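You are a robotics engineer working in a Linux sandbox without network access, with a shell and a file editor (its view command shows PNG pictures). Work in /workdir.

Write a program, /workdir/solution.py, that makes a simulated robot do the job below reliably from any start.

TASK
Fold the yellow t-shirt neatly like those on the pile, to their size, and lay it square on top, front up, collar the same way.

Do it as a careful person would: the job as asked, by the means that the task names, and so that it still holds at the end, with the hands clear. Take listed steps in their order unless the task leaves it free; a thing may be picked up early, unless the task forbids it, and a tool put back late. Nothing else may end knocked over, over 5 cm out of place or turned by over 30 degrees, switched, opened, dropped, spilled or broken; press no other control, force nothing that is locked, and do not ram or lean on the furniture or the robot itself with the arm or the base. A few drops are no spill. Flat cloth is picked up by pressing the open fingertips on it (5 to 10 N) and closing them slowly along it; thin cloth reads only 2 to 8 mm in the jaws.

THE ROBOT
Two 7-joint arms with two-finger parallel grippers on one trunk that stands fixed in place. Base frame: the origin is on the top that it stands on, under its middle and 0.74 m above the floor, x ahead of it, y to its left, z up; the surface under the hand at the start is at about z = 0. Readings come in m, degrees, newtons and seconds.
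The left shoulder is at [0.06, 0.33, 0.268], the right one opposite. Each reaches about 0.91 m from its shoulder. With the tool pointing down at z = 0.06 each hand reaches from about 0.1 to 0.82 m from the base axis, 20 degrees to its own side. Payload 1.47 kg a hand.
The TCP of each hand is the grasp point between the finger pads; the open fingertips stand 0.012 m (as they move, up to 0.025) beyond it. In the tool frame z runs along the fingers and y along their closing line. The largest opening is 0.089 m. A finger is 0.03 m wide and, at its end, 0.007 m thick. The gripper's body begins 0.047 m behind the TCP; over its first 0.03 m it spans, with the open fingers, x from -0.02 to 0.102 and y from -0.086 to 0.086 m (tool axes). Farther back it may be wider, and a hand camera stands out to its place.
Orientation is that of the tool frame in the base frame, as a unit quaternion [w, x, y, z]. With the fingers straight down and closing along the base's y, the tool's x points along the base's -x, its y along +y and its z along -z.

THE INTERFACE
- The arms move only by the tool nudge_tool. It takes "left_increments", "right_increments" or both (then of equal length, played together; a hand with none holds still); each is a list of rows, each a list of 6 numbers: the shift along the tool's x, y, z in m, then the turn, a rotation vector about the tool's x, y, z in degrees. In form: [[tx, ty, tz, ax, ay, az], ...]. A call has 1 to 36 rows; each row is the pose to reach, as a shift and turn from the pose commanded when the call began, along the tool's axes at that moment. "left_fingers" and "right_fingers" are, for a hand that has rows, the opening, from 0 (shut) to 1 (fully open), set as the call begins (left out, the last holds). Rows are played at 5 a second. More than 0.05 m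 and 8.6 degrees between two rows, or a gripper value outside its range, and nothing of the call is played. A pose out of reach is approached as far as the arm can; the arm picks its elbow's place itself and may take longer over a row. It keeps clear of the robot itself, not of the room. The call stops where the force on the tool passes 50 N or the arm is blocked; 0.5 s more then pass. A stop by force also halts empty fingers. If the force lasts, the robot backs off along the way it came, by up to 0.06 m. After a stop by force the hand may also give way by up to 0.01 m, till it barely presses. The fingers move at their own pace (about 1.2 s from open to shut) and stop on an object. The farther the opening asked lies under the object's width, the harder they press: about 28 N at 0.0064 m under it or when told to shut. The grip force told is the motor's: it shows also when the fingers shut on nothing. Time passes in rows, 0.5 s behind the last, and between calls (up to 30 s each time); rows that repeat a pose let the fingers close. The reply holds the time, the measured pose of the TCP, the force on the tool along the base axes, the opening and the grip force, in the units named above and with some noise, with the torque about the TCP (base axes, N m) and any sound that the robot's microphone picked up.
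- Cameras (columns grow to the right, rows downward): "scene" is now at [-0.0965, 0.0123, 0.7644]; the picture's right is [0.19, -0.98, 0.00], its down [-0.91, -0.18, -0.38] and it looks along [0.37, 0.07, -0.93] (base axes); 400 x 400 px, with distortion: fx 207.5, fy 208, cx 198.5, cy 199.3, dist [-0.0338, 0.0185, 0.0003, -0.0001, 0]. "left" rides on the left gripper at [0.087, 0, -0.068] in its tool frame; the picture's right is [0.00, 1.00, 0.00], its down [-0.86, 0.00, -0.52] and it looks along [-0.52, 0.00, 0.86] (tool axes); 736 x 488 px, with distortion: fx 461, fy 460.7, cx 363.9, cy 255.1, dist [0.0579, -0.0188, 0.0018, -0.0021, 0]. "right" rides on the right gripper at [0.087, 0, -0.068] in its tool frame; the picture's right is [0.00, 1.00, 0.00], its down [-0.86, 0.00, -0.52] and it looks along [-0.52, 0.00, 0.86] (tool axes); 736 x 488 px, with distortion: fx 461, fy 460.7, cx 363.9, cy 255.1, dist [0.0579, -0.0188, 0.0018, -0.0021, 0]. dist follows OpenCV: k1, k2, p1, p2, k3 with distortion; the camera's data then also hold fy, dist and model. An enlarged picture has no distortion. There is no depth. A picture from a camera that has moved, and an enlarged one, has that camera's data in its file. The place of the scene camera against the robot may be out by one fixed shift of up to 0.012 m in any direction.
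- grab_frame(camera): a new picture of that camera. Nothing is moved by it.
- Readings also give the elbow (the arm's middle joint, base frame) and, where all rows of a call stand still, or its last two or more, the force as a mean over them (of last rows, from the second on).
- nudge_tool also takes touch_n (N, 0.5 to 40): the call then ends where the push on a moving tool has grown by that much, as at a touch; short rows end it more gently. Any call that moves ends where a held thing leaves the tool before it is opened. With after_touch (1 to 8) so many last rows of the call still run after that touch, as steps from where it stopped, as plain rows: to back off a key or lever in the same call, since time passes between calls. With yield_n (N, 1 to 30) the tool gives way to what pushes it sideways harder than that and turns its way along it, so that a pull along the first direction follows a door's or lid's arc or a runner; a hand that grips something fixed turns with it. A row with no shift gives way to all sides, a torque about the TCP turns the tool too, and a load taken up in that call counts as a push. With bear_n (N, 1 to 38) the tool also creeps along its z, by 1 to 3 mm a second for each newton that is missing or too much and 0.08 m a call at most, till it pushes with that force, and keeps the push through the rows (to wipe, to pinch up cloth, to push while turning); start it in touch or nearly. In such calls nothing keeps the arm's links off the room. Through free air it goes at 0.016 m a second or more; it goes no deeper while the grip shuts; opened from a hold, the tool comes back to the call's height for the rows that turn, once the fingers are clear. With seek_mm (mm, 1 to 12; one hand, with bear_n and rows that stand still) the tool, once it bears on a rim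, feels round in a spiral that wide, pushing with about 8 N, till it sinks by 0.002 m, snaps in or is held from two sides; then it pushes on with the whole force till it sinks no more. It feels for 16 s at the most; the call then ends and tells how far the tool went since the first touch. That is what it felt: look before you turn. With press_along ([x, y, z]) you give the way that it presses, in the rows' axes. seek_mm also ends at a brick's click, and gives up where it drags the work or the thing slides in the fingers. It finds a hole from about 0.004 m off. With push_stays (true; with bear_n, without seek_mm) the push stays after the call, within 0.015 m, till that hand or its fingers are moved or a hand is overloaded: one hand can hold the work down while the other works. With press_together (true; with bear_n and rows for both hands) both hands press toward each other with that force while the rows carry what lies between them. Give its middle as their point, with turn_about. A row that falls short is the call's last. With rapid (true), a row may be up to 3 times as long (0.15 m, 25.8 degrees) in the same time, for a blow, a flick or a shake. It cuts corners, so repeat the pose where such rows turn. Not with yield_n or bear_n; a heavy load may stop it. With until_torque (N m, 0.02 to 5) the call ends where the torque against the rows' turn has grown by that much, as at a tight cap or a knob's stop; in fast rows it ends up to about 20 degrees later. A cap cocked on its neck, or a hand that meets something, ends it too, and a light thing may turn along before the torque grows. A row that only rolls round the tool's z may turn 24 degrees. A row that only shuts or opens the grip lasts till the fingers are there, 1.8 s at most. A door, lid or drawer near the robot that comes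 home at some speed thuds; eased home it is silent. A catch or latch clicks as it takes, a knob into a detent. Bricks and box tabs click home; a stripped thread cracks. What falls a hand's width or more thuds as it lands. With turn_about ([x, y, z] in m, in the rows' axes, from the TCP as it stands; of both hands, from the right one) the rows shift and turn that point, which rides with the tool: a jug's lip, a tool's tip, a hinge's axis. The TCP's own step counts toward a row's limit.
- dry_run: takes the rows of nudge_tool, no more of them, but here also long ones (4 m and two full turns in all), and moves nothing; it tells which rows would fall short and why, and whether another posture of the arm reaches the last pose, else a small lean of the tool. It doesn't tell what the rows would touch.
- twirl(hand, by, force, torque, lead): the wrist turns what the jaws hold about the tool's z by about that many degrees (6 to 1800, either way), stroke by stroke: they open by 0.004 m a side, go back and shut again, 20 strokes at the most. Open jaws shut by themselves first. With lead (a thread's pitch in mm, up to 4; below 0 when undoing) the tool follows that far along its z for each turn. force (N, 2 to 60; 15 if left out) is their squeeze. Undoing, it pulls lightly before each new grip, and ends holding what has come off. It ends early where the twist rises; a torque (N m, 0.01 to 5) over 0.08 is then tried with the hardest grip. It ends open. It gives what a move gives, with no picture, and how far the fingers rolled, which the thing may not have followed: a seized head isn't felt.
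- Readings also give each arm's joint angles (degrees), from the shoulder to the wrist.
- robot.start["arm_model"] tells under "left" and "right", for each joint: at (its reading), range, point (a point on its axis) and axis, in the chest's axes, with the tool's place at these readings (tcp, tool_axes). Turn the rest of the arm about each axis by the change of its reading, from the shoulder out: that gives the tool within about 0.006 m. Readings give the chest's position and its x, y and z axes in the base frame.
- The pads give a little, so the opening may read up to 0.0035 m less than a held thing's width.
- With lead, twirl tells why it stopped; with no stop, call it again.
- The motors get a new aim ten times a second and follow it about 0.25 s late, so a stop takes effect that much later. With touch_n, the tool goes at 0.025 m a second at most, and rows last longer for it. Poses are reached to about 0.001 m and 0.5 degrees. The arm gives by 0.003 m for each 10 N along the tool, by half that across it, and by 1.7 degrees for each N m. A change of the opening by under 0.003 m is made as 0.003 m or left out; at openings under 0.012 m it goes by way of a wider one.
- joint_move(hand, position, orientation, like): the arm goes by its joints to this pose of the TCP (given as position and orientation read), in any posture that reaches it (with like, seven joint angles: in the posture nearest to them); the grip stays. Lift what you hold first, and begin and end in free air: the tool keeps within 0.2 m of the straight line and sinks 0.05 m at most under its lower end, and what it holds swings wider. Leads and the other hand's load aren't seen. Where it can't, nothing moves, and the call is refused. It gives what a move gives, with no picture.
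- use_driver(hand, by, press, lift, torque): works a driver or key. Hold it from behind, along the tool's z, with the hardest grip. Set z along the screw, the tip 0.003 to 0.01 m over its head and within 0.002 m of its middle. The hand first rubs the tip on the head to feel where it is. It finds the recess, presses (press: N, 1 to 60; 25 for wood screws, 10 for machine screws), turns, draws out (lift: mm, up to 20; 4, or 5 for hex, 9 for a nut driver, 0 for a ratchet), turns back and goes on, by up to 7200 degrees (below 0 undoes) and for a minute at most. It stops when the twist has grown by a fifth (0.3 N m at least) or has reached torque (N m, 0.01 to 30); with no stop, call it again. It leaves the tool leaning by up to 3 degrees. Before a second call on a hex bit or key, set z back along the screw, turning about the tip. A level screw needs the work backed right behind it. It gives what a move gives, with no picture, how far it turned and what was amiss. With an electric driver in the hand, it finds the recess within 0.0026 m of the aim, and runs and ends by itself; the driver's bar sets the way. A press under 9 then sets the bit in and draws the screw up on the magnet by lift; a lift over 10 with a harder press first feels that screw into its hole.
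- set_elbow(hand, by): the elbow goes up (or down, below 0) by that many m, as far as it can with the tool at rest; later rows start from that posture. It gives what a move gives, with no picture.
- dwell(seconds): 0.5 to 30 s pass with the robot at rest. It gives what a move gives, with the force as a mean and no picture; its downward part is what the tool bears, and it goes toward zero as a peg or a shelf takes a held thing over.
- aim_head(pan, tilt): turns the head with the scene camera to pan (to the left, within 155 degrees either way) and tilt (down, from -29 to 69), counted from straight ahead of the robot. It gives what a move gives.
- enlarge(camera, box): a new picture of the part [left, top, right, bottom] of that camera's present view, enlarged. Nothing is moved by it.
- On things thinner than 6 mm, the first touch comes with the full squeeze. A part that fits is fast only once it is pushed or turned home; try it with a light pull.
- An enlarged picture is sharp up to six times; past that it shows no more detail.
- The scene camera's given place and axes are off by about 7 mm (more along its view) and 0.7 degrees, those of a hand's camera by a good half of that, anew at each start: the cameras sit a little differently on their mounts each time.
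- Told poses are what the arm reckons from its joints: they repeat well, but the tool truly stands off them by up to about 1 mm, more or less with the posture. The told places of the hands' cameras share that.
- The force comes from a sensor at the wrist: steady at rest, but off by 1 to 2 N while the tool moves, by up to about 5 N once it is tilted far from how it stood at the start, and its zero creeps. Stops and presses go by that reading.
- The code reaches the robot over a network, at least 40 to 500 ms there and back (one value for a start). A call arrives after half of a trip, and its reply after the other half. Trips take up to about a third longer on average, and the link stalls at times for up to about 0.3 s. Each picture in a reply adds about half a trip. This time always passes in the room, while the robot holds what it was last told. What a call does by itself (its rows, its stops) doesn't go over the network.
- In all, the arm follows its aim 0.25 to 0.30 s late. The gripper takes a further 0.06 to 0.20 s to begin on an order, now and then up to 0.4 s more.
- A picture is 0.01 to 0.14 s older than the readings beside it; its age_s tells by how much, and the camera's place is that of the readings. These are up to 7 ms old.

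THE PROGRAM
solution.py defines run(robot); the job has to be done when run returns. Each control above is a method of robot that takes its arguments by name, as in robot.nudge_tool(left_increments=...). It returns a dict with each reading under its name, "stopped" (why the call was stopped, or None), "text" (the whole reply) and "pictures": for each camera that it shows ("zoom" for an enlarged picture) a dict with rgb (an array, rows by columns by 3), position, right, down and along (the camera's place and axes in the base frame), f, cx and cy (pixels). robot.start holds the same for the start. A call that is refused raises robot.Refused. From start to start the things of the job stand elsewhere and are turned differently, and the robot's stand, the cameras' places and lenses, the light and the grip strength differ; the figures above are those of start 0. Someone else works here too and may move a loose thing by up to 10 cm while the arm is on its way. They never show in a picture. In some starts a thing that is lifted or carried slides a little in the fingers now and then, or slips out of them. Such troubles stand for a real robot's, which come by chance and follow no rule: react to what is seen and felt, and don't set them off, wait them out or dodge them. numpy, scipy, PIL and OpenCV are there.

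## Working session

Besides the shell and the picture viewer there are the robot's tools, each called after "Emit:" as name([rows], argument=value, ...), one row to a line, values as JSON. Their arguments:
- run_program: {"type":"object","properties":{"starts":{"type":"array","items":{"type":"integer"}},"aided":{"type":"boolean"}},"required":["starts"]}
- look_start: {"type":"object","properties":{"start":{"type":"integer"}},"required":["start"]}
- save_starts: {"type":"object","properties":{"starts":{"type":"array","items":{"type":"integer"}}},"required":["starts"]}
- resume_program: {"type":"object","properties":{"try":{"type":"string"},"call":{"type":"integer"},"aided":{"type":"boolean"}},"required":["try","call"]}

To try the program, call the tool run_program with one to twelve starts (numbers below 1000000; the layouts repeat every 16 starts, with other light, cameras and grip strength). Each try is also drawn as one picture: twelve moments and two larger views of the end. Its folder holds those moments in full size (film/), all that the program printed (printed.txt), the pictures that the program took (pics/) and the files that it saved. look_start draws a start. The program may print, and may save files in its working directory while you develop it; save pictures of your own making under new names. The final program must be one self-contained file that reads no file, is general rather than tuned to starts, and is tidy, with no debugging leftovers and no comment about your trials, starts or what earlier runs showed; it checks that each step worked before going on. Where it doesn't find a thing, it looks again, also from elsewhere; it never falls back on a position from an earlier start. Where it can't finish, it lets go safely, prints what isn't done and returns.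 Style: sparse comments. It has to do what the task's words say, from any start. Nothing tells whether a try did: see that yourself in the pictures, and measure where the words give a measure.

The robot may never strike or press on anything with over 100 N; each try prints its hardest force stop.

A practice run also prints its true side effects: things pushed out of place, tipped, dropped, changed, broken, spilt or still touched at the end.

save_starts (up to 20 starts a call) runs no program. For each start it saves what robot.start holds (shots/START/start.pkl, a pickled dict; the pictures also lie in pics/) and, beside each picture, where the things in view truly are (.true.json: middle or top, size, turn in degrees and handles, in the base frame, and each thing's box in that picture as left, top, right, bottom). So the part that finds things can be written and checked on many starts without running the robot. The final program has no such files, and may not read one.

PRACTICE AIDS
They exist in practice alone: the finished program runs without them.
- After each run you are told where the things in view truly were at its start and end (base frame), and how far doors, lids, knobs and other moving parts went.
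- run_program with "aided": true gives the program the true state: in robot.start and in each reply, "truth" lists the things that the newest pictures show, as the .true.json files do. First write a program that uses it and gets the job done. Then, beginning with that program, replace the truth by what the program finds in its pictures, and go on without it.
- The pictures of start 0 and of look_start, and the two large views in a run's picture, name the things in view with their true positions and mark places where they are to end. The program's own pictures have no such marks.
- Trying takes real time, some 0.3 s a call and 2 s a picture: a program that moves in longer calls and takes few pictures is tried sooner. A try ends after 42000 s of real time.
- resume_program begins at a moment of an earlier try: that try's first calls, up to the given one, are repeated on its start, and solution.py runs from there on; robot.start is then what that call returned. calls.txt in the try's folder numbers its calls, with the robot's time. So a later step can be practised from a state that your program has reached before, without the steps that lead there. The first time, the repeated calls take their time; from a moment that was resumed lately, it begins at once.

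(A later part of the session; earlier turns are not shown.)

```bash
cd /workdir/dev; cat p1.py p2.py
```

```text
"""Spread the yellow t-shirt front up, tuck its sides under, and lay it on the pile folded in half."""
import cv2
import numpy as np
from scipy import linalg, ndimage, optimize, stats
from scipy.spatial.transform import Rotation

HANDS = ("left", "right")
SIDE = {"left": 1, "right": -1}
BASE = {"left": np.array([0.06, 0.33]), "right": np.array([0.06, -0.33])}
SHOULDER_Z = 0.268
UPPER_ARM, FOREARM = 0.298, 0.351
TIP = 0.0243            # fingertips beyond the TCP, with the jaws nearly shut
WRIST = 0.271           # fingertips to the wrist, along the tool
WRIST_OFFSET = 0.076
MAX_TWIST = 166.0       # of the hand against the arm's direction
OPEN = 0.089

# Balls that stand for the robot's shape: x, y, z and radius.
HAND_BALLS = np.array([[0, 0, -0.02, 0.022], [0, 0.035, -0.08, 0.028], [0, -0.035, -0.08, 0.028],
                       [0, 0, -0.12, 0.045], [0.082, 0, -0.1, 0.035], [0, 0, -0.19, 0.047], [0, 0, -0.27, 0.055]])
FIXED_BALLS = {hand: np.array([[0, 0, z, 0.035] for z in np.arange(0.02, 0.4, 0.06)] + [[-0.08, 0, 0.78, 0.09]]
                              + [[*base, z, 0.07] for base in BASE.values() for z in (0.04, 0.15)]
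                              + [[*base, 0.26, 0.085 if owner == hand else 0.1] for owner, base in BASE.items()])
               for hand in HANDS}


class Trouble(Exception):
    """A step did not work."""


def unit(deg):
    return np.stack([np.cos(np.radians(deg)), np.sin(np.radians(deg))], -1)


def angle(v):
    return np.degrees(np.arctan2(v[..., 1], v[..., 0]))


def wrap(deg, period=360.0):
    return (deg + period / 2) % period - period / 2


def norm(v):
    return np.sqrt(np.sum(np.square(v), -1))


def dot(a, b):
    return np.sum(a * b, -1)


def left_of(v):
    return np.stack([-v[..., 1], v[..., 0]], -1)


def over(x):
    return np.maximum(x, 0)


def joined(*parts):
    """Joins vectors and numbers along the last axis; the first part is a vector."""
    parts = [np.asarray(part, float) for part in parts]
    shape = np.broadcast_shapes(parts[0].shape[:-1], *(part.shape for part in parts[1:]))
    return np.concatenate([np.broadcast_to(parts[0], shape + parts[0].shape[-1:]),
                           *(np.broadcast_to(part, shape)[..., None] for part in parts[1:])], -1)


def inside(polygon, points):
    """How far the points lie inside a convex polygon; negative outside."""
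    edges = np.roll(polygon, -1, 0) - polygon
    normals = left_of(edges) / norm(edges)[:, None] * np.sign(dot(left_of(edges[0]), edges[1]))
    return np.min(points @ normals.T - dot(polygon, normals), -1)


# A pose is [x, y, z of the fingertips, heading of the hand camera, lean of the fingers along x and y].

def axes(poses):
    """The tool's x, y and z axes, as rows."""
    lean = np.radians(poses[..., 4:])
    tilt = norm(lean)
    z = joined(np.sinc(tilt / np.pi)[..., None] * lean, -np.cos(tilt))
    flat = joined(unit(poses[..., 3]), 0)
    x = flat - (dot(flat, z) / (1 - z[..., 2]))[..., None] * (z - (0, 0, 1))
    return np.stack([x, np.cross(z, x), z], -2)


def azimuth(hand, xy):
    return angle(np.asarray(xy)[..., :2] - BASE[hand])


def skeleton(hand, tips, pointing):
    """Elbow and wrist from the shoulder, and by how much the arm is overstretched or the elbow swings back."""
    flange = tips - (*BASE[hand], SHOULDER_Z) - WRIST * pointing
    out = joined(flange[..., :2] / norm(flange[..., :2])[..., None], 0)
    aside = out - pointing * dot(out, pointing)[..., None]
    wrist = flange - WRIST_OFFSET * aside / norm(aside)[..., None]
    span = norm(wrist)
    rise = np.arctan2(wrist[..., 2], dot(wrist, out)) + np.arccos(
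        np.clip((UPPER_ARM ** 2 + span ** 2 - FOREARM ** 2) / (2 * UPPER_ARM * span), -1, 1))
    elbow = UPPER_ARM * joined(out[..., :2] * np.cos(rise)[..., None], np.sin(rise))
    return elbow, wrist, over(span - 0.635) + over(0.125 - span) + over(-0.135 - dot(elbow, out))


def upright(hand, tips, heading):
    """The most upright poses in reach."""
    out = unit(azimuth(hand, tips))
    tilts = np.arange(-36.0, 46.0, 3.0)
    pointing = joined(out[..., None, :] * np.sin(np.radians(tilts))[:, None], -np.cos(np.radians(tilts)))
    strain = skeleton(hand, np.asarray(tips)[..., None, :], pointing)[2]
    tilt = tilts[np.argmin(strain + 2e-4 * abs(tilts), -1)]
    return joined(tips, heading, tilt * out[..., 0], tilt * out[..., 1])


def overlap(a, b):
    """How deep two sets of balls reach into each other."""
    a, b = a[..., :, None, :], b[..., None, :, :]
    return np.max(a[..., 3] + b[..., 3] - norm(a[..., :3] - b[..., :3]), (-1, -2))


def faults(table, poses, slack=0):
    """Everything that speaks against these poses of the hands, in metres. The slack is room that they can still make between them."""
    found, balls = [], []
    for hand, pose in poses.items():
        frame = axes(pose)
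        elbow, wrist, strain = skeleton(hand, pose[..., :3], frame[..., 2, :])
        grip = joined(pose[..., None, :3] + HAND_BALLS[:, :3] @ frame, HAND_BALLS[:, 3])
        links = np.stack([elbow * 0.5] + [elbow + t * (wrist - elbow) for t in (0, 0.25, 0.5, 0.75, 1)], -2)
        balls.append(np.concatenate([grip, joined(links + (*BASE[hand], SHOULDER_Z), 0.06)], -2))
        twist = abs(pose[..., 3] - angle(wrist))
        beyond = np.max(grip[..., 3] - inside(table, grip[..., :2]), -1)
        found += [3 * strain, over(overlap(grip, FIXED_BALLS[hand]) + 0.02), 0.003 * over(twist - MAX_TWIST), 3 * over(beyond)]
    if len(balls) == 2:
        depth = overlap(*balls) - slack
        found.append(over(depth + 0.02) + 5 * over(depth - 0.025))
    return np.stack(found, -1)


def eased(table, wished, still, level=False, stiff=False):
    """Bends the headings and leans of the paths as far as their faults demand.

    The hands in still stand where they are. With level, the fingertips end at one height.
    With stiff, the hands give way mainly by leaning along their closing lines.
    """
    hands, start = list(wished), np.stack(list(wished.values()), 1)
    count, size = len(start), 3 * len(hands)

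    def poses(bend):
        bent = start + np.concatenate([0 * bend, bend], -1)
        return {hand: bent[..., k, :] for k, hand in enumerate(hands)}

    def errors(bend):
        paths = poses(bend)
        rest = {hand: np.broadcast_to(pose, bend.shape[:-2] + (6,)) for hand, pose in still.items()}
        tilts = [dot(path[..., 4:], left_of(unit(path[..., 3]))) for path in paths.values()]
        uneven = 5 * level * (np.arange(count) == count - 1)[:, None] * np.stack(tilts, -1)
        twists = 0.5 * bend[..., 0], 1.5 * dot(bend[..., 1:], unit(start[..., 3]))
        return np.concatenate([1000 * faults(table, {**paths, **rest}), uneven, *(stiff * twist for twist in twists)], -1)

    if abs(errors(np.zeros((count, len(hands), 3)))).max() < 1:
        return wished
    smooth = np.kron(np.vstack([0.1 * np.eye(count), 0.4 * (np.eye(count) - np.eye(count, k=-1))]), np.eye(size))

    def residuals(x):
        return np.concatenate([errors(x.reshape(count, -1, 3)).ravel(), smooth @ x])

    def slopes(x):
        tries = errors(x.reshape(count, -1, 3) + 0.2 * np.eye(size + 1, size).reshape(size + 1, 1, -1, 3))
        return np.vstack([linalg.block_diag(*np.moveaxis(tries[:-1] - tries[-1], 0, -1) / 0.2), smooth])

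    plain = np.stack([upright(hand, path[:, :3], path[:, 3]) - path for hand, path in wished.items()], 1)[..., 3:]
    first = min((share * plain.ravel() for share in (0, 0.5, 1)), key=lambda x: norm(residuals(x)))
    best = optimize.least_squares(residuals, first, slopes, x_scale=10, ftol=2e-4, max_nfev=50)
    return poses(best.x.reshape(count, -1, 3))


def stepped(now, goals, step, turn):
    """Cuts the hands' ways from now through their goals into rows of limited size."""
    keys = np.stack([np.vstack([now[hand], *way]) for hand, way in goals.items()], 1)
    rows = []
    for a, b in zip(keys, keys[1:]):
        tilt = np.radians(np.maximum(norm(a[:, 4:]), norm(b[:, 4:])))
        swing = norm((b - a)[:, 3:]) * np.sqrt(1 + np.sin(tilt / 2))
        count = max(1, int(np.ceil(max(norm((b - a)[:, :3]).max() / step, swing.max() / turn))))
        rows += list(np.linspace(a, b, count + 1)[1:])
    return dict(zip(goals, np.moveaxis(rows, 1, 0)))


class Arms:
    """Moves the two hands through poses in the base frame."""

    def __init__(self, robot, table):
        self.robot = robot
        self.table = table
        self.state = robot.start

    def call(self, name, **args):
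        reply = getattr(self.robot, name)(**args)
        if "left_position" in reply:
            self.state = reply
        return reply

    def frame(self, hand):
        w, x, y, z = self.state[hand + "_orientation"]
        return np.array(self.state[hand + "_position"]), Rotation.from_quat([x, y, z, w])

    def pose(self, hand):
        tcp, turn = self.frame(hand)
        axis = turn.apply([0, 0, 1])
        lean = axis[:2] / max(norm(axis[:2]), 1e-9) * np.degrees(np.arccos(np.clip(-axis[2], -1, 1)))
        erect = Rotation.from_rotvec([-lean[1], lean[0], 0], degrees=True) * turn
        rough = azimuth(hand, tcp) + SIDE[hand] * self.state[hand + "_joint angles"][6]
        heading = rough + wrap(angle(erect.apply([1, 0, 0])) - rough)
        return np.array([*(tcp + TIP * axis), heading, *lean])

    def poses(self):
        return {hand: self.pose(hand) for hand in HANDS}

    def width(self, hand):
        return self.state[hand + "_width"]

    def force(self, hand):
        return np.array(self.state[hand + "_force"])

    def play(self, paths, opening=None, **options):
        """Runs one pose a row. Returns why the robot stopped, or None."""
        for first in range(0, max(map(len, paths.values())), 36):
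            args = dict(options)
            for hand, path in paths.items():
                tcp, turn = self.frame(hand)
                path = path[first:first + 36]
                frames = axes(path)
                shifts = turn.inv().apply(path[:, :3] - TIP * frames[:, 2] - tcp)
                turns = (turn.inv() * Rotation.from_matrix(frames.transpose(0, 2, 1))).as_rotvec(degrees=True)
                args[hand + "_increments"] = np.hstack([shifts, turns]).tolist()
                if opening is not None:
                    args[hand + "_fingers"] = opening / OPEN
            stopped = self.call("nudge_tool", **args)["stopped"]
            if stopped:
                return stopped
        return None

    def swivel(self, hand):
        """How far the elbow has drifted from its highest place."""
        pose = self.pose(hand)
        elbow = skeleton(hand, pose[:3], axes(pose)[2])[0] + (*BASE[hand], SHOULDER_Z)
        return norm(elbow - self.state[hand + "_elbow"])

    def raise_elbows(self, paths):
        """Takes the drift out of an elbow that could swing back into the room on this path."""
        for hand, path in paths.items():
            room = skeleton(hand, path[:, :3], axes(path)[:, 2])[0][:, 0].min() + BASE[hand][0]
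            if self.swivel(hand) > np.clip(room + 0.03, 0.025, 0.09):
                self.call("set_elbow", hand=hand, by=0.15)

    def move(self, goals, opening=None, step=0.045, level=False, stiff=False, **options):
        """Takes each hand through its list of poses, in step with the other."""
        now = self.poses()
        still = {hand: now[hand] for hand in HANDS if hand not in goals}
        paths = eased(self.table, stepped(now, goals, step, 6.5), still, level, stiff)
        drift = np.max([abs(np.gradient(azimuth(hand, np.vstack([now[hand], path])))[1:])
                        * np.interp(norm(path[:, :2] - BASE[hand]), (0.3, 0.45), (1, 0.3))
                        for hand, path in paths.items()], 0)
        legs = (np.cumsum(drift) * 0.999 / (drift.sum() + 1e-9) * np.ceil(drift.sum() / 22)).astype(int)
        for rows in np.split(np.arange(len(legs)), np.flatnonzero(np.diff(legs)) + 1):
            leg = {hand: path[rows] for hand, path in paths.items()}
            self.raise_elbows(leg)
            stopped = self.play(stepped(self.poses(), leg, 0.046, 8.2), opening, **options)
            if stopped:
                return stopped
        return None

    def travel(self, hand, pose):
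        """Takes an empty hand through free air, and ends with the elbow at its highest."""
        ends = np.array([self.pose(hand), pose])
        ways, reach = np.linspace(*azimuth(hand, ends), 12), np.linspace(*norm(ends[:, :2] - BASE[hand]), 12)
        arc = np.linspace(*ends, 12)
        arc[:, :2] = BASE[hand] + reach[:, None] * unit(ways)
        risk = faults(self.table, {name: arc if name == hand else np.tile(self.pose(name), (12, 1)) for name in HANDS}).sum(-1)
        if risk.max() < risk[[0, -1]].max() + 0.005:
            frame = axes(pose)
            x, y, z, w = Rotation.from_matrix(frame.T).as_quat()
            like = [-SIDE[hand] * ways[-1], -20, 0, 120, 0, 80, SIDE[hand] * (pose[3] - ways[-1])]
            try:
                return self.call("joint_move", hand=hand, position=(pose[:3] - TIP * frame[2]).tolist(),
                                 orientation=[w, x, y, z], like=like)["stopped"]
            except self.robot.Refused:
                pass
        return self.move({hand: [pose]})

    def stay(self, hands, rows, opening=None, **options):
        for hand in hands:
            options[hand + "_increments"] = [[0.0] * 6] * rows
            if opening is not None:
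                options[hand + "_fingers"] = opening / OPEN
        return self.call("nudge_tool", **options)["stopped"]


def project(camera, points):
    turn = np.array([camera["right"], camera["down"], camera["along"]])
    x, y, z = np.moveaxis((points - np.asarray(camera["position"])) @ turn.T, -1, 0)
    x, y = x / np.maximum(z, 1e-3), y / np.maximum(z, 1e-3)
    if camera.get("dist") is not None:
        k1, k2, p1, p2, k3 = camera["dist"]
        r2 = np.minimum(x * x + y * y, 3.0)
        scale = 1 + k1 * r2 + k2 * r2 ** 2 + k3 * r2 ** 3
        x, y = (x * scale + 2 * p1 * x * y + p2 * (r2 + 2 * x * x),
                y * scale + p1 * (r2 + 2 * y * y) + 2 * p2 * x * y)
    return np.stack([camera["f"] * x + camera["cx"], camera.get("fy", camera["f"]) * y + camera["cy"]], -1)


def corrected(camera, fix):
    turn = Rotation.from_rotvec(fix[3:])
    return {**camera, "position": camera["position"] + fix[:3],
            **{name: turn.apply(camera[name]) for name in ("right", "down", "along")}}


def sample(picture, points):
    uv = project(picture, points).astype(np.float32)
    return cv2.remap(picture["rgb"], uv[..., 0], uv[..., 1], cv2.INTER_LINEAR)


def tint(rgb):
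    """Logarithms of red over green, blue over green, and green."""
    log = np.log(cv2.GaussianBlur(rgb.astype(np.float32), (0, 0), 0.7) + 4)
    return np.stack([log[..., 0] - log[..., 1], log[..., 2] - log[..., 1], log[..., 1]], -1)


def disc(radius):
    return cv2.getStructuringElement(cv2.MORPH_ELLIPSE, (2 * radius + 1,) * 2)


def opened(mask, radius):
    return cv2.morphologyEx(mask.astype(np.uint8), cv2.MORPH_OPEN, disc(radius)) > 0


def closed(mask, radius):
    return cv2.morphologyEx(mask.astype(np.uint8), cv2.MORPH_CLOSE, disc(radius)) > 0


def largest(mask):
    labels, count = ndimage.label(mask)
    return labels == 1 + np.argmax(np.bincount(labels.ravel())[1:]) if count else mask


class Grid:
    """A square raster on the table: rows run along x, columns along y."""

    def __init__(self, centre, half, cell):
        self.cell = cell
        self.origin = np.asarray(centre, float) - half
        self.size = int(round(2 * half / cell))
        self.xy = self.origin + cell * np.moveaxis(np.indices((self.size,) * 2), 0, -1)

    def draw(self, polygon):
        mask = np.zeros((self.size,) * 2, np.uint8)
        corners = np.round((polygon - self.origin)[:, ::-1] / self.cell * 16).astype(np.int32)
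        return cv2.fillPoly(mask, [corners], 1, shift=4) > 0

    def outline(self, mask):
        contours, _ = cv2.findContours(mask.astype(np.uint8), cv2.RETR_EXTERNAL, cv2.CHAIN_APPROX_NONE)
        return self.origin + self.cell * max(contours, key=len)[:, 0, ::-1]

    def read(self, values, points):
        index = np.moveaxis((points - self.origin) / self.cell, -1, 0)
        return ndimage.map_coordinates(values, index, order=1, mode="nearest")


def find_table(picture):
    """The table top's corners and its tint."""
    grid = Grid((0.25, 0.0), 1.0, 0.005)
    colour = tint(sample(picture, joined(grid.xy, 0)))
    wood = np.median(colour[np.all(abs(grid.xy - (0.32, 0)) < (0.2, 0.3), -1)], 0)
    smooth = cv2.GaussianBlur(colour, (0, 0), 1.0)
    edge = np.sqrt(sum(np.sum(g ** 2, -1) for g in np.gradient(smooth, axis=(0, 1))))
    top = largest(opened(np.all(abs(colour - wood) < (0.08, 0.1, 0.45), -1) & (edge < 0.025), 3))
    centre, size, turn = cv2.minAreaRect(grid.xy[top].astype(np.float32))
    return cv2.boxPoints((centre, (size[0] + 0.015, size[1] + 0.015), turn)).astype(float), wood


def find_tips(picture, pose):
    """Where an edge of the shut fingertips is, where the picture shows it, and how well it matches."""
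    across, along = np.meshgrid(0.0005 * np.arange(-120, 121), 0.0005 * np.arange(-150, 91))
    points = pose[:3] + joined([-0.007], across, along) @ axes(pose)
    light = sample(picture, points).max(-1).astype(np.float32)
    dark = -np.clip(light / max(np.percentile(light, 70), 1), 0.35, 0.7)
    y, z = across[90:166, 80:161], along[90:166, 80:161]
    shape = (abs(y) < 0.006) & (z < 0) | (abs(y) < 0.013) & (z < -0.0125)
    score = cv2.matchTemplate(dark.astype(np.float32), shape.astype(np.float32), cv2.TM_CCOEFF_NORMED)
    row, column = np.unravel_index(np.argmax(score), score.shape)
    return points[150, 120], points[row + 60, column + 40], score.max()


def camera_fix(sightings):
    """The shift and turn of the scene camera that explain where the fingertips were seen."""
    def errors(fix):
        misses = [(project(corrected(picture, fix), true) - project(picture, seen)) / picture["f"] / 0.0015
                  for picture, true, seen in sightings]
        return np.concatenate([*misses, fix[:3] / 0.008, fix[3:] / 0.012])
    return optimize.least_squares(errors, np.zeros(6), x_scale=0.01, loss="soft_l1").x
```

```bash
cd /workdir/dev; cat p3.py
```

```text
CLOTH_TOP, PILE_TOP, PACKET_TOP = 0.008, 0.042, 0.06
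LENGTH = 0.435          # of the shirt, from its neck to its hem
HULL = 0.162            # from the neck down to the hull of the printed boat
SAIL_SLANT = 10.0       # the larger sail stands to one side of the mast
# Half of the flat shirt's outline: across from its middle line, and down from its neck.
HALF_SHIRT = np.array([(0.054, 0), (0.13, 0.04), (0.215, 0.085), (0.185, 0.175), (0.157, 0.18), (0.157, LENGTH)])
SHIRT = np.vstack([HALF_SHIRT, HALF_SHIRT[::-1] * (-1, 1)])
STRIP = np.array([(0.054, 0), (0.09, 0.02), (0.09, LENGTH), (-0.09, LENGTH), (-0.09, 0.02), (-0.054, 0)])
SQUARE = np.array([(1, 1), (1, -1), (-1, -1), (-1, 1)])
BOTH = np.array([1, -1])


class Frame:
    """Places on a shirt: across to the left of its collar's direction, and down from its neck."""

    def __init__(self, neck, heading):
        self.neck, self.heading = np.asarray(neck, float), np.asarray(heading, float)
        self.up = unit(heading)
        self.across = left_of(self.up)

    def __getitem__(self, index):
        return Frame(self.neck[index], self.heading[index])

    def at(self, across, down):
        return self.neck + np.asarray(across)[..., None] * self.across - np.asarray(down)[..., None] * self.up

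    def local(self, points):
        return dot(points - self.neck, self.across), dot(self.neck - points, self.up)


class Pile(Frame):
    def __init__(self, neck, heading, width, length):
        super().__init__(neck, heading)
        self.width, self.length = width, length
        self.corners = self.at(SQUARE[:, 0] * width / 2, (1 + SQUARE[:, 1]) * length / 2)


def yellow(colour):
    return (colour[..., 1] < -0.28) & (colour[..., 0] > -0.1)


def blue(colour):
    return (colour[..., 1] > 0.35) & (colour[..., 0] < -0.25) & (colour[..., 1] + 0.35 * colour[..., 0] > 0.2)


def red(colour):
    return colour[..., 0] > 0.4


def white(colour):
    return (colour[..., 1] > 0.05) & (colour[..., 2] > 0.05) & (colour[..., 0] > -0.22)


def bare(colour):
    return np.all(abs(colour - (0, 0, -0.2)) < (0.08, 0.1, 0.45), -1)


def find_boat(grid, colour, mask):
    """The rough frame of a shirt whose print shows, or None."""
    hull = largest(opened(red(colour) & mask, 1))
    if hull.sum() * grid.cell ** 2 < 4e-4:
        return None
    middle = grid.xy[hull].mean(0)
    sails = opened(white(colour) & mask & (norm(grid.xy - middle) < 0.08), 1)
    if sails.sum() * grid.cell ** 2 < 6e-4:
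        return None
    heading = angle(grid.xy[sails].mean(0) - middle) + SAIL_SLANT
    return Frame(middle + HULL * unit(heading), heading)


class Cloth:
    """The yellow shirt as seen from above."""

    def __init__(self, grid, mask, boat=None):
        self.grid, self.mask, self.boat = grid, mask, boat
        self.points = grid.xy[mask]
        self.outline = grid.outline(mask)
        self.centre = self.points.mean(0)
        self.distance = grid.cell * (ndimage.distance_transform_edt(~mask) - ndimage.distance_transform_edt(mask))

    def inward(self, point, reach=0.03):
        way = self.points[norm(self.points - point) < reach].mean(0) - point
        return way / norm(way)

    def farthest(self, way):
        return self.outline[np.argmax(self.outline @ way)]

    def ends(self):
        rim = self.outline[::2]
        return rim[list(np.unravel_index(np.argmax(norm(rim[:, None] - rim)), (len(rim),) * 2))]

    def gaps(self, points):
        """How far the points lie outside the outline; negative inside."""
        return self.grid.read(self.distance, points)

    def reach(self, starts, way):
        """How far the cloth goes on from each start."""
        steps = np.arange(0, 0.5, 0.001)
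        return steps[np.argmax(self.gaps(starts[..., None, :] + steps[:, None] * way) > 0, -1)]

    def edge(self, starts, way, inset=0):
        return starts + (self.reach(starts, way) - inset)[..., None] * way

    def sides(self, frame, downs):
        """How far it reaches to the left and to the right of the frame's middle line."""
        return np.array([self.reach(frame.at(0, downs), side * frame.across) for side in BOTH])

    def fit(self, guess, shape):
        """The frame near the guess in which the shape lies best on the outline."""
        rim = np.concatenate(np.linspace(shape, np.roll(shape, -1, 0), 6, endpoint=False)).T
        fits = [optimize.least_squares(lambda x: self.gaps(Frame(x[:2], x[2]).at(*rim)),
                                       [*(guess.at(0, HULL) + HULL * unit(heading)), heading],
                                       loss="soft_l1", f_scale=0.005, x_scale=(0.01, 0.01, 3))
                for heading in guess.heading + np.array([0, -12, 12])]
        x = min(fits, key=lambda fit: fit.cost).x
        return Frame(x[:2], x[2])

    def squared(self, guess, shape, downs):
        """The frame midway between the sides, with its neck at the collar's end."""
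        frame = self.fit(guess, shape)
        left, right = self.sides(frame, downs)
        slope, shift = stats.siegelslopes((left - right) / 2, downs)
        frame = Frame(frame.at(shift, 0), frame.heading - np.degrees(slope))
        across, down = frame.local(self.outline)
        collar = [down[abs(across - 0.05 * side) < 0.03].min(initial=1) for side in BOTH]
        return Frame(frame.at(0, np.mean(collar)), frame.heading)

    def off_middle(self, frame):
        return frame.local(self.boat.at(0, HULL))[0] if self.boat else 0.0

    def as_flat(self, guess):
        """Its frame as a spread shirt, and how far it is from lying flat: under 1 is good."""
        downs = np.linspace(0.23, 0.38, 7)
        frame = self.squared(guess, SHIRT, downs)
        lengths = [self.reach(frame.at(0.09 * BOTH, 0.2), way * frame.up) for way in BOTH]
        flaws = [(self.sides(frame, downs) - 0.157) / 0.022, (lengths[0] - 0.175) / 0.025, (lengths[1] + 0.2 - LENGTH) / 0.03,
                 self.off_middle(frame) / 0.016]
        return frame, np.array([np.max(np.abs(flaw)) for flaw in flaws])

    def as_strip(self, guess, width):
        """Its frame with the sides tucked under, and how far it is from a neat strip: under 1 is good."""
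        downs = np.linspace(0.06, 0.39, 12)
        frame = self.squared(guess, STRIP, downs)
        sides = self.sides(frame, downs)
        across, down = frame.local(self.outline)
        flaws = [(sides.sum(0).mean() - width) / 0.035, (abs(across).max() - sides.mean()) / 0.025, (down.max() - LENGTH) / 0.03,
                 self.off_middle(frame) / 0.022]
        return frame, np.abs(flaws)

    def as_packet(self, pile):
        """How far it is from lying neatly on the pile: under 1 is good."""
        sides = self.sides(pile, np.linspace(0.05, 0.19, 8))
        across, down = pile.local(self.outline)
        bulges = np.array([across.max(), -across.min()]) - np.median(sides, 1)
        flaws = [(sides - pile.width / 2) / 0.028, bulges / 0.02, down.min() / 0.028, (down.max() - pile.length) / 0.028,
                 wrap(self.boat.heading - pile.heading) / 20 if self.boat else 9]
        return np.array([np.max(np.abs(flaw)) for flaw in flaws])


class Eyes:
    """Finds the pile and the shirt."""

    def __init__(self, arms, wood):
        self.arms, self.wood = arms, wood
        self.fix = np.zeros(6)
        self.scene = None

    def grab(self):
        return corrected(self.arms.call("grab_frame", camera="scene")["pictures"]["scene"], self.fix)

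    def look(self):
        self.scene = self.grab()

    def zoom(self, points):
        uv = project(self.scene, points)
        limit = np.array(self.scene["rgb"].shape[1::-1]) - 1
        half = np.clip(np.ptp(uv, axis=0).max() / 2, 33, limit.min() / 2)
        middle = np.clip((uv.min(0) + uv.max(0)) / 2, half, limit - half)
        box = [int(v) for v in (*(middle - half), *(middle + half))]
        return corrected(self.arms.call("enlarge", camera="scene", box=box)["pictures"]["zoom"], self.fix)

    def colours(self, picture, grid, z):
        return tint(sample(picture, joined(grid.xy, z))) - self.wood

    def patch(self, test, z):
        """The largest patch on the table that passes the test, on a coarse raster."""
        grid = Grid(self.arms.table.mean(0), 0.8, 0.005)
        return grid, largest(closed(opened(test(self.colours(self.scene, grid, z)) & grid.draw(self.arms.table), 1), 4))

    def close_up(self, test, z):
        """A fine raster round that patch, and its colours."""
        coarse, patch = self.patch(test, z)
        if patch.sum() * coarse.cell ** 2 < 0.008:
            raise Trouble(f"the {test.__name__} shirt is not in sight")
        low, high = coarse.xy[patch].min(0) - 0.04, coarse.xy[patch].max(0) + 0.04
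        grid = Grid((low + high) / 2, max(high - low) / 2, 0.0015)
        hull = coarse.outline(cv2.dilate(patch.astype(np.uint8), disc(8)))
        return grid, self.colours(self.zoom(joined(hull, z)), grid, z)

    def moved(self, test, z):
        """Whether a new picture shows the bare table where that patch was."""
        grid, patch = self.patch(test, z)
        return opened(patch & bare(self.colours(self.grab(), grid, z)), 2).sum() * grid.cell ** 2 > 0.0012

    def pile(self):
        grid, colour = self.close_up(blue, PILE_TOP - 0.006)
        top = ndimage.binary_fill_holes(largest(opened(blue(colour), 2)))
        boat = find_boat(grid, colour, cv2.erode(top.astype(np.uint8), disc(10)) > 0)
        if not boat:
            raise Trouble("the front of the pile's top shirt is hidden")
        rim = grid.outline(top)

        def box(heading):
            across, down = Frame((0, 0), heading).local(rim)
            return np.percentile(across, [4, 96]) + (-0.006, 0.006), np.percentile(down, [0.5, 96]) + (-0.005, 0.005)

        heading = min(boat.heading + np.arange(-15, 15, 0.5), key=lambda h: np.prod(np.ptp(box(h), axis=1)))
        across, down = box(heading)
        return Pile(Frame((0, 0), heading).at(across.mean(), down[0]), wrap(heading), np.ptp(across), np.ptp(down))

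    def cloth(self, z=CLOTH_TOP):
        grid, colour = self.close_up(yellow, z)
        plain = opened(yellow(colour) & grid.draw(self.arms.table), 1)
        printed = closed(plain, 20) & (red(colour) | blue(colour) | white(colour))
        mask = ndimage.binary_fill_holes(largest(closed(plain | opened(printed, 2), 3)))
        return Cloth(grid, mask, find_boat(grid, colour, mask))

    def carved(self, cloth, hand):
        """Takes away what the hand's camera shows to be bare table, so that raised folds do not widen the outline."""
        rgb = sample(self.arms.call("grab_frame", camera=hand)["pictures"][hand], joined(cloth.grid.xy, 0.004))
        colour, lit = tint(rgb), rgb.max(-1) > 50
        if (lit & ~cloth.mask).sum() < 1000:
            return cloth
        colour -= np.median(colour[lit & ~cloth.mask], 0)
        table = lit & np.all(abs(colour - (0, 0, -0.25)) < (0.12, 0.2, 0.5), -1)
        table = cv2.erode(largest(opened(table, 2)).astype(np.uint8), disc(2)) > 0
        return Cloth(cloth.grid, largest(opened(cloth.mask & ~table, 2)))


# A line is [x, y, z of the middle between the fingertips, turn, width].
# At a turn of 0 the left hand is straight to the left of the right one.

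def line_between(left, right, z):
    return joined((left + right) / 2, z, wrap(angle(left - right) - 90), norm(left - right))


def tips_of(line):
    half = line[..., 4:] / 2 * unit(line[..., 3] + 90)
    return {hand: joined(line[..., :2] + SIDE[hand] * half, line[..., 2]) for hand in HANDS}


def lines_along(frame, facing, width, path):
    """Lines across the frame at each (down, z). With a facing of 1, the left hand is on the frame's left."""
    return [joined(frame.at(0, down), z, wrap(frame.heading + 90 * (facing - 1)), width) for down, z in path]


def within_twist(hand, tips, heading):
    way = azimuth(hand, tips)
    return way + np.clip(heading - way, -MAX_TWIST, MAX_TWIST)


def poses_on(line, offsets, toes):
    """The hands' poses on a line: turned against it by the offsets, with the fingers leaning inward by the toes."""
    poses = {}
    for (hand, tips), toe in zip(tips_of(line).items(), toes):
        heading = within_twist(hand, tips, offsets[hand] + line[..., 3])
        poses[hand] = joined(tips, heading, *toe * unit(line[..., 3] - 90 * SIDE[hand]).T)
    return poses


def cramp(hand, tips):
    """How much too near the robot the fingertips are for the elbow to stay in front."""
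    own, other, post = (norm(tips[..., :2] - at) for at in (BASE[hand], BASE[hand] * (1, -1), 0))
    return (0.02 * over(own - 0.6) + 0.25 * over(0.31 - own) + over(0.27 - own)
            + 0.1 * over(0.32 - other) + over(0.26 - other) + 0.1 * over(0.22 - post))


def grips(table, lines, skew=0):
    """The four ways to pinch at the first line, and what each costs on all lines.

    A way is each hand's heading against the line's turn. With no skew, the jaws close across the line.
    """
    offsets, cost = {}, 0
    for k, line in enumerate(lines):
        line, poses, down = line[..., None, :], {}, k in (0, len(lines) - 1)
        for (hand, tips), flips in zip(tips_of(line).items(), ([0, 0, 180, 180], [0, 180, 0, 180])):
            if k == 0:
                way = azimuth(hand, tips) - line[..., 3]
                offsets[hand] = way + wrap(90 + skew + np.array(flips) - way)
            heading = offsets[hand] + line[..., 3]
            pose = poses[hand] = upright(hand, tips, within_twist(hand, tips, heading))
            lean, uneven = norm(pose[..., 4:]), abs(dot(pose[..., 4:], left_of(unit(heading))))
            cost = cost + cramp(hand, tips) + 1e-4 * lean + 2e-3 * over(lean - (12 if k == 0 else 30)) + 5e-5 * over(abs(heading - azimuth(hand, tips)) - 130)
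            cost = cost + (5e-4 + 1.5e-3 * down) * abs(pose[..., 3] - heading) + 1e-3 * down * uneven
        turn = abs(line[..., 3])
        cost = cost + faults(table, poses, over(0.165 - line[..., 4])).sum(-1) + 2e-4 * over(turn - 60) + 3e-3 * over(turn - 90)
    return offsets, cost


def least_cost(table, *lines, skew=0):
    return grips(table, lines, skew)[1].min(-1)


def crowding(table, pile, points):
    """How far cloth at these points would come too near the table's edge, the pile or the robot."""
    posts = np.array([BASE["left"], BASE["right"], (0.02, 0)])
    rooms = np.min([inside(table, points), -inside(pile.corners, points) - 0.01,
                    np.minimum(points[..., 0] - 0.04, norm(points[..., None, :] - posts).min(-1) - 0.07)], -1)
    return np.tensordot((2, 4, 2), over(0.012 - rooms), 1) + 0.15 * over(0.05 - rooms.min(0))


def placements(table, pile, footprint, hands):
    """Frames in which the footprint (across, down) fits on the table and the hands end clear of the pile, and their costs."""
    rim = np.concatenate(np.linspace(footprint, np.roll(footprint, -1, 0), 3, endpoint=False))
    points = np.concatenate([rim, (rim[::3] + footprint.mean(0)) / 2, [footprint.mean(0)]])
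    x, y, heading = np.mgrid[0.06:0.8:0.02, -0.6:0.61:0.02, -180:180:10].reshape(3, -1)
    frames = Frame(joined(x[:, None], y), heading)
    frames = frames[inside(table, frames.neck) > 0]
    cost = crowding(table, pile, frames[:, None].at(*points.T))
    cost += 4 * over(0.035 + inside(pile.corners, frames[:, None].at(*hands))).max(-1)
    best = np.argsort(cost)[:max(np.sum(cost < 0.02), 2500)]
    return frames[best], cost[best]


class Lay:
    """A way to lay held cloth down: the hands' path as (down, z), and the frames in which it may be run.

    A frame's neck is where the hands end, and its heading is the way they travel.
    The sequel tells what each frame will cost in the next step.
    """

    def __init__(self, table, path, width, frames, costs, sequel=None, skew=0):
        self.table, self.path, self.width, self.sequel, self.skew = table, path, width, sequel, skew
        self.frames, self.costs = frames, costs

    def best(self, facing, start=None):
        """The cheapest plan with this facing, from a pinch at the start line if there is one."""
        keep = np.flatnonzero(abs(wrap(self.frames.heading + 90 * (facing - 1))) <= 110)[:4000]
        if not len(keep):
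            return None
        lines = lines_along(self.frames[keep], facing, self.width, [self.path[k] for k in (0, 2, -1)])
        start = lines[0] if start is None else start
        offsets, cost = grips(self.table, [start, (start + lines[0]) / 2, *lines], self.skew)
        shift = lines[0] - start
        cost = cost + (self.costs[keep] + 0.01 * norm(shift[:, :2]) + 3e-5 * abs(shift[:, 3]))[:, None]
        short = np.argsort(cost.min(-1))[:1200]
        keep, cost = keep[short], cost[short]
        if self.sequel:
            cost = cost + self.sequel(self.frames[keep])[:, None]
        row, way = np.unravel_index(np.argmin(cost), cost.shape)
        return Plan(cost[row, way], start, {hand: offsets[hand][..., way] for hand in HANDS}, self.frames[keep[row]], facing)

    def plan(self, spots, lead):
        """The best plan to pinch at two spots. The side of them to which lead points goes ahead."""
        starts = [line_between(*ends, 0) for ends in (spots, spots[::-1])]
        plans = [self.best(np.sign(dot(lead, unit(start[3]))), start) for start in starts if abs(start[3]) <= 120]
        if not any(plans):
            raise Trouble("the hands cannot lay the cloth from there")
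        return min(filter(None, plans), key=lambda plan: plan.cost)


class Plan:
    """Where the hands pinch and how they are turned, and the frame in which they then lay the cloth."""

    def __init__(self, cost, line, offsets, frame, facing):
        self.cost, self.line, self.offsets, self.frame, self.facing = cost, line, offsets, frame, facing

    def lines(self, width, path):
        return lines_along(self.frame, self.facing, width, path)
```

```bash
cd /workdir; ls runs | tail -30; cat dev/col2.py; cat dev/pho.py; cat dev/rect.py; cat dev/dbg.py
```

```text
015_start15
015_start3
015_start5
015_start6
015_start8
015_start9
016_start33
016_start34
016_start40
016_start41
016_start42
016_start43
016_start44
016_start46
016_start54
016_start55
016_start63
016_start70
017_start48
017_start51
017_start52
017_start53
017_start56
017_start59
017_start60
017_start61
017_start62
017_start71
017_start79
017_start86
import sys,pickle,glob,numpy as np
exec(''.join(open('/workdir/dev/'+f).read() for f in ('p1.py','p2.py','p3.py')))
np.set_printoptions(precision=1,suppress=True,linewidth=250)
class R: start=None
def poses(s):
    a=Arms(R,None); a.state=s; return np.array(list(a.poses().values()))
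def cloth_of(L,z):
    F=Frame(*L['frame']); grid=Grid(F.at(0,0.21),0.32,0.0015); colour=tint(sample(L['picture'],joined(grid.xy,z)))-L['wood']
    plain=opened(yellow(colour)&grid.draw(L['table']),1); printed=closed(plain,20)&(red(colour)|blue(colour)|white(colour))
    mask=ndimage.binary_fill_holes(largest(closed(plain|opened(printed,2),3))); return Cloth(grid,mask,find_boat(grid,colour,mask))
rows=[]
for d in sorted(glob.glob('/workdir/runs/'+sys.argv[1]+'_*')):
    D=pickle.load(open(d+'/data.pkl','rb')); C=D['calls']
    L=[l for l in D['looks'] if l['tag']=='hem laid'][-1]; S=[l for l in D['looks'] if l['tag']=='strip'][-1]
    c=cloth_of(L,0.008); f,fl=c.as_flat(c.boat); Y=L['truth']['yellow']
    shut=[i for i,c_ in enumerate(C) if c_[1].get('left_fingers')==0 and c_[1].get('right_fingers')==0 and 'bear_n' in c_[1]]
    k=[i for i in shut if i<shut[-1]-5][-1]
    q=poses(C[k][2]); u,v=f.local(q[:,:2]); o=np.argmin(v); side=np.sign(u[o]); tn=f.local(np.array(Y['neck'][:2]))
    s=cloth_of(S,0.012); g=s.as_strip(s.boat,0.189)[0]; sn=g.local(np.array(S['truth']['yellow']['neck'][:2]))[0]
    r=min(i for i,c_ in enumerate(C) if i>k and c_[1].get('left_fingers') and 'bear_n' not in c_[1]); e=poses(C[r-1][2])[o]
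    hn=side*(g.local(e[:2])[0]-sn)
    N=480; U,V=np.meshgrid(np.linspace(0.16,-0.16,N),np.linspace(-0.03,0.13,N//2)); im=sample(L['picture'],joined(f.at(U,V),0.006)).copy()
    px=lambda a,b:(int((0.16-a)/0.32*N),int((b+0.03)/0.32*N))
    for t in (-1,1): cv2.rectangle(im,px(u[o]+t*0.02,v[o]-0.015),px(u[o]+t*0.027,v[o]+0.015),(255,0,0),1)
    cv2.circle(im,px(*tn),3,(0,150,0),-1); cv2.line(im,px(0,-0.03),px(0,-0.01),(0,0,255))
    row=1000*np.array([-side*sn,side*(u[o]-tn[0]),hn,v[o]-tn[1],C[k][2][HANDS[o]+'_width'],C[r-1][2][HANDS[o]+'_width'],-side*s.off_middle(g),-side*c.off_middle(f)])
    cv2.putText(im,"%s %+.0f"%(d[-2:],row[0]),(3,16),0,0.6,(255,0,0),2); rows.append((row[0],d[-2:],side,row,im))
rows.sort(key=lambda r:r[0]); print('offset away from held | pinch-neck before, after | down | w before, after | boat in strip, flat')
for r in rows: print(r[1],r[2],r[3])
R_=np.array([r[3] for r in rows]); print(R_.mean(0),R_.std(0)); np.set_printoptions(precision=2); print(np.corrcoef(R_.T)[0])
ims=[r[4] for r in rows]; ims+=[0*ims[0]]*(-len(ims)%4)
cv2.imwrite('/tmp/m.png',np.vstack([np.hstack(ims[i:i+4]) for i in range(0,len(ims),4)])[...,::-1])
"""pho.py run starts tags [cols]: hand-camera photos; top views are rectified"""
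import sys,pickle,cv2,numpy as np
exec(''.join(open('/workdir/dev/'+f).read() for f in ('p1.py','p2.py','p3.py')))
ims=[]; cols=int(sys.argv[4]) if len(sys.argv)>4 else 4; S=420
for n in sys.argv[2].split(','):
    D=pickle.load(open(f'/workdir/runs/{sys.argv[1]}_start{n}/data.pkl','rb'))
    B=[l['truth']['blue'] for l in D['looks'] if l['truth'] and 'blue' in l['truth']]
    for L in D['looks']:
        if not any(L['tag']=='photo '+t for t in sys.argv[3].split(',')): continue
        F=Frame(*L['pile'][:2])
        if B: F=Frame(B[-1]['centre'][:2],B[-1]['yaw']+90); F=Frame(F.at(0,-0.1145),F.heading)
        if L['tag'].endswith('top'):
            half=0.15; c=0.1145; t=np.linspace(-half,half,S); U,V=np.meshgrid(-t,t+c)
            im=sample(L['picture'],joined(F.at(U,V),0.054)).copy()
            px=lambda u,v:(int((half-u)/2/half*S),int((v-c+half)/2/half*S))
            cv2.rectangle(im,px(0.0945,0),px(-0.0945,0.229),(255,0,0),1)
        else:
            uv=project(L['picture'],joined(F.at(0,0.1145),0.05)); x,y=uv.astype(int); pad=np.pad(L['picture']['rgb'],((300,300),(300,300),(0,0)))
            im=cv2.resize(pad[y+130:y+470,x+50:x+550],(600,408))
        cv2.putText(im,f"{n} {L['tag'][6:]}",(3,14),0,0.5,(255,0,0),1); ims.append(im)
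ims+=[0*ims[0]]*(-len(ims)%cols)
cv2.imwrite('/tmp/m.png',np.vstack([np.hstack(ims[i:i+cols]) for i in range(0,len(ims),cols)])[...,::-1])
"""rect.py run 'start:tag' ... : top views in the shirt's frame, 5 cm ticks"""
import sys,pickle,cv2,numpy as np
exec(''.join(open('/workdir/dev/'+f).read() for f in ('p1.py','p2.py','p3.py')))
a=sys.argv[1:]; cols=4; S=480; out='/tmp/m.png'
if '-c' in a: i=a.index('-c'); cols=int(a[i+1]); del a[i:i+2]
if '-w' in a: i=a.index('-w'); S=int(a[i+1]); del a[i:i+2]
if '-o' in a: i=a.index('-o'); out=a[i+1]; del a[i:i+2]
ims=[]
for item in a[1:]:
  ns,tags=item.split(':')
  for n in ns.split(','):
    D=pickle.load(open(f'/workdir/runs/{a[0]}_start{n}/data.pkl','rb'))
    for L in D['looks']:
        if not any(L['tag'].startswith(t) for t in tags.split(',')) or L['picture'] is None: continue
        if L['tag'].startswith('end') or L['tag'].startswith('on pile'):
            F=Frame(*L['pile'][:2]); half=0.17; c=0.11; z=0.06
        elif L.get('frame') is None: continue
        else: F=Frame(*L['frame']); half=0.27; c=0.21; z=0.005
        t=np.linspace(-half,half,S); U,V=np.meshgrid(-t,t+c)
        im=sample(L['picture'],joined(F.at(U,V),z)).copy()
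        px=lambda u,v:(int((half-u)/2/half*S),int((v-c+half)/2/half*S))
        for u in np.arange(-0.25,0.26,0.05):
            for v in np.arange(-0.05,0.5,0.05): cv2.circle(im,px(u,v),1,(0,0,255),-1)
        cv2.drawMarker(im,px(0,0),(255,0,0),0,12)
        if z>0.01: cv2.rectangle(im,px(0.0945,-0.005),px(-0.0945,0.224),(255,0,0),1)
        Y=(L['truth'] or {}).get('yellow')
        if Y:
            for p in Y['own_corners']: cv2.circle(im,px(*F.local(np.array(p[:2]))),3,(0,150,0),-1)
        cv2.putText(im,f"{n} {L['tag']}",(3,14),0,0.5,(255,0,0),1); ims.append(im)
ims+=[0*ims[0]]*(-len(ims)%cols)
cv2.imwrite(out,np.vstack([np.hstack(ims[i:i+cols]) for i in range(0,len(ims),cols)])[...,::-1])


import time, json, pickle, traceback
_LOG = open("log.txt", "w"); _T0 = time.time(); CALLS = []; DATA = {"looks": [], "calls": CALLS}
np.set_printoptions(precision=3, suppress=True, linewidth=200)
def log(*a):
    print(*a, file=_LOG, flush=True)
def show(arms, tag):
    s = arms.state
    log("%s t=%.1f real=%.0f %s" % (tag, s["time_s"], time.time() - _T0, (s["stopped"] or "")[:130]))
    for h in HANDS:
        p = arms.pose(h)
        log("   %s %.3f %.3f %.3f h%.0f l(%.0f,%.0f) F%s w%.4f g%.0f q%s sw%.2f ex%.2f" % (h[0], *p, s[h + "_force"], s[h + "_width"], s[h + "_grip_force"], [int(q) for q in s[h + "_joint angles"]], arms.swivel(h), s[h + "_elbow"][0]))
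def truth(state):
    return {t["name"].replace("folded ", "").split()[0]: t for t in state.get("truth", [])}
STARTS = {(257,192):0,(288,33):1,(373,3):2,(288,-124):3,(245,-19):4,(357,56):5,(294,-147):6,(196,-92):7,(304,-205):8,(211,-178):9,(281,13):10,(306,-14):11,(267,-53):12,(208,156):13,(288,-153):14,(291,259):15}
def which(state):
    c = truth(state)["yellow"]["centre"]
    return min(STARTS.items(), key=lambda kv: abs(kv[0][0] - c[0] * 1000) + abs(kv[0][1] - c[1] * 1000))[1]
_call, _play = Arms.call, Arms.play
def call(self, name, **args):
    reply = _call(self, name, **args)
    self.n = getattr(self, "n", 0) + 1
    if "truth" in reply and reply["truth"]: self.truth = truth(reply)
    if "left_position" in reply: CALLS.append((name, args, {k: v for k, v in reply.items() if k not in ("pictures", "truth")}))
    if name in ("set_elbow", "joint_move"): show(self, "#%d %s %s" % (self.n, name, args["hand"]))
    if name == "nudge_tool":
        show(self, "#%d %s rows=%d" % (self.n, {k: round(v, 2) for k, v in args.items() if not k.endswith("increments")}, len(args.get("left_increments") or args.get("right_increments"))))
    return reply
def play(self, paths, opening=None, **options):
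    count = len(next(iter(paths.values())))
    f = faults(self.table, {h: paths[h] if h in paths else np.tile(self.pose(h), (count, 1)) for h in HANDS})
    if f.max() > 0.006: log("   FAULTS", f.max(0), {h[0]: p[np.argmax(f.max(1))].round(2).tolist() for h, p in paths.items()})
    out = _play(self, paths, opening, **options)
    for h, p in paths.items():
        e = self.pose(h) - p[-1]
        if "touch_n" not in options and (norm(e[:3]) > 0.005 or norm(e[3:]) > 3): log("   SHORT", h, e, " | ".join(x for x in self.state.get("text", "").split("\n") if not x.startswith(("left_", "right_", "time", "chest", "head", "truth")))[:400])
    return out
Arms.call, Arms.play = call, play
def keep(w, tag, picture=None, cloth=None, **more):
    Y = getattr(w.arms, "truth", {}).get("yellow")
    log("==", tag, "call", w.arms.n, Y, more)
    DATA["looks"].append(dict(tag=tag, picture=picture, truth=getattr(w.arms, "truth", None), fix=w.eyes.fix, wood=w.eyes.wood, table=w.table, scene=w.eyes.scene, outline=None if cloth is None else cloth.outline, **more))
    pickle.dump(DATA, open("data.pkl", "wb"))
_zoom = Eyes.zoom
def zoom(self, points):
    self.last = _zoom(self, points)
    return self.last
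Eyes.zoom = zoom
def snap(w, tag="hang"):
    P = np.array([w.arms.pose(h)[:3] for h in HANDS]); m = P.mean(0)
    pts = np.vstack([joined(m[:2] + 0.2 * SQUARE, 0), P + (0, 0, 0.03)])
    keep(w, tag, w.eyes.zoom(pts))


TAGS = {"spread": "cuffs laid", "by_hem": "hem laid", "by_shoulders": "shoulders laid", "tuck": "strip"}
def see(w, last, frame):
    name = last and last.__name__
    if GHOST and last:
        g = Grid(frame.at(0, 0.2), 0.4, 0.0015)
        shape = {"spread": np.array([(.21, .19), (.15, .435), (-.15, .435), (-.21, .19)]), "tuck": STRIP}.get(name, SHIRT)
        return Cloth(g, g.draw(frame.at(*shape.T)), frame)
    cloth = w.look()
    keep(w, TAGS.get(name, "start"), w.eyes.shirt, cloth, pile=(w.pile.neck, w.pile.heading, w.pile.width, w.pile.length), frame=None if frame is None else (frame.neck, frame.heading))
    if cloth.boat and last: log("FLAWS flat", cloth.as_flat(cloth.boat)[1], "strip", cloth.as_strip(cloth.boat, w.pile.width)[1])
    return cloth
def end(w):
    if GHOST: return
    P = w.pile
    w.eyes.look()
    keep(w, "end", w.eyes.zoom(joined(P.at(0, 0.11) + 0.17 * SQUARE, 0.05)), pile=(P.neck, P.heading, P.width, P.length))
_plan = Lay.plan
def plan(self, spots, lead):
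    t = time.process_time(); p = _plan(self, spots, lead)
    log("PLAN cost %.3f" % p.cost, p.line, {h: int(o) for h, o in p.offsets.items()}, p.frame.neck, p.frame.heading, p.facing, "crowd %.3f" % self.costs[np.argmin(norm(self.frames.neck - p.frame.neck) + abs(self.frames.heading - p.frame.heading))], "cpu %.1f" % (time.process_time() - t))
    return p
Lay.plan = plan
_moved = Eyes.moved
def moved(self, test, z):
    if GHOST: return False
    m = _moved(self, test, z)
    if m: log("MOVED", test.__name__)
    if test is blue:
        P = np.array([self.arms.pose(h)[:3] for h in HANDS]); m0 = P.mean(0)
        DATA["looks"].append(dict(tag="hang stack", picture=self.zoom(np.vstack([joined(m0[:2] + 0.13 * SQUARE, 0.06), P + (0, 0, 0.03)])), truth=getattr(self.arms, "truth", None)))
    return m
Eyes.moved = moved
_cloth = Eyes.cloth
def cloth(self, *a):
    c = _cloth(self, *a); self.shirt = self.last
    return c
Eyes.cloth = cloth
_tauten = Worker.tauten
def tauten(self, most, step):
    a = self.line()[4]; f = self.arms.force("right") - self.arms.force("left")
    b = _tauten(self, most, step)
    log("TAUT from %.3f to %.3f pull %.1f" % (a, b, dot((self.arms.force("right") - self.arms.force("left") - f)[:2], unit(self.line()[3] + 90)) / 2))
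    return b
Worker.tauten = tauten
```

```bash
cd /workdir; python3 dev/pho.py 017 48,51,52,53,56,59,60,61,62,71,79,86 "a top" 4; cp /tmp/m.png /tmp/m1.png; python3 dev/col2.py '01[67]'; cp /tmp/m.png /tmp/m2.png
```

```text
offset away from held | pinch-neck before, after | down | w before, after | boat in strip, flat
48 1.0 [-25.1  71.1  41.1  40.9   4.4   4.  -19.2   0.9]
71 1.0 [-13.7  76.2  52.3  28.    4.    4.  -14.3  -4.1]
34 -1.0 [-12.8  70.7  51.9  32.5   3.6   3.6  -8.7   1.4]
63 1.0 [-12.4  65.9  51.8  26.8   4.4   4.1 -14.1  -3.2]
60 -1.0 [-6.4 71.1 54.1 33.8  3.9  3.9 -5.5  1.8]
55 1.0 [-6.2 81.7 59.  31.2  4.   3.7 -5.8  1.5]
86 -1.0 [-5.8 79.4 60.5 32.1  3.6  3.6 -5.8  4.8]
61 1.0 [-5.  77.9 55.7 33.8  5.2  4.8 -6.3 -6. ]
52 -1.0 [ -4.6  78.9  54.7  39.9   3.1   3.5 -12.9   6. ]
40 -1.0 [-4.3 70.9 54.  36.8  4.5  4.5 -9.7 -0.3]
56 -1.0 [-4.2 74.8 55.3 39.1  4.7  4.5 -7.1  3.5]
42 -1.0 [-3.2 79.5 49.4 36.1  4.3  4.3  6.   3.7]
70 -1.0 [-1.  77.5 60.5 35.5  3.6  3.6 -7.1 -1.3]
43 -1.0 [-0.  83.7 64.8 38.4  3.6  3.6 -8.7  3.7]
41 -1.0 [ 2.2 80.7 58.  38.6  5.7  3.2 -3.1  2. ]
79 1.0 [ 2.4 89.8 57.8 30.2  4.3  4.  -4.9  0.2]
46 -1.0 [ 2.5 87.8 67.6 42.8  3.9  3.9 -9.9  0.7]
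54 -1.0 [ 2.9 83.2 66.1 37.4  3.6  3.6 -1.1  6.1]
51 -1.0 [ 4.  74.6 61.6 38.8  4.4  4.4 -6.8  2.4]
44 -1.0 [ 5.6 77.5 63.7 40.4  5.2  4.7 -2.   5.3]
59 -1.0 [  8.4 100.4  80.9  36.6   4.3   4.   -8.4   1.3]
33 -1.0 [11.4 88.3 74.5 43.7  4.4  4.  -6.2  1.8]
62 -1.0 [16.2 92.8 76.9 41.9  4.   4.  -6.8  1.1]
53 -1.0 [20.4 97.1 82.1 40.3  4.1  4.1 -2.5  8.1]
[-1.2 80.5 60.6 36.5  4.2  4.  -7.1  1.7] [9.7 8.5 9.9 4.5 0.6 0.4 4.9 3.2]
[1.   0.78 0.9  0.5  0.09 0.07 0.55 0.42]
```

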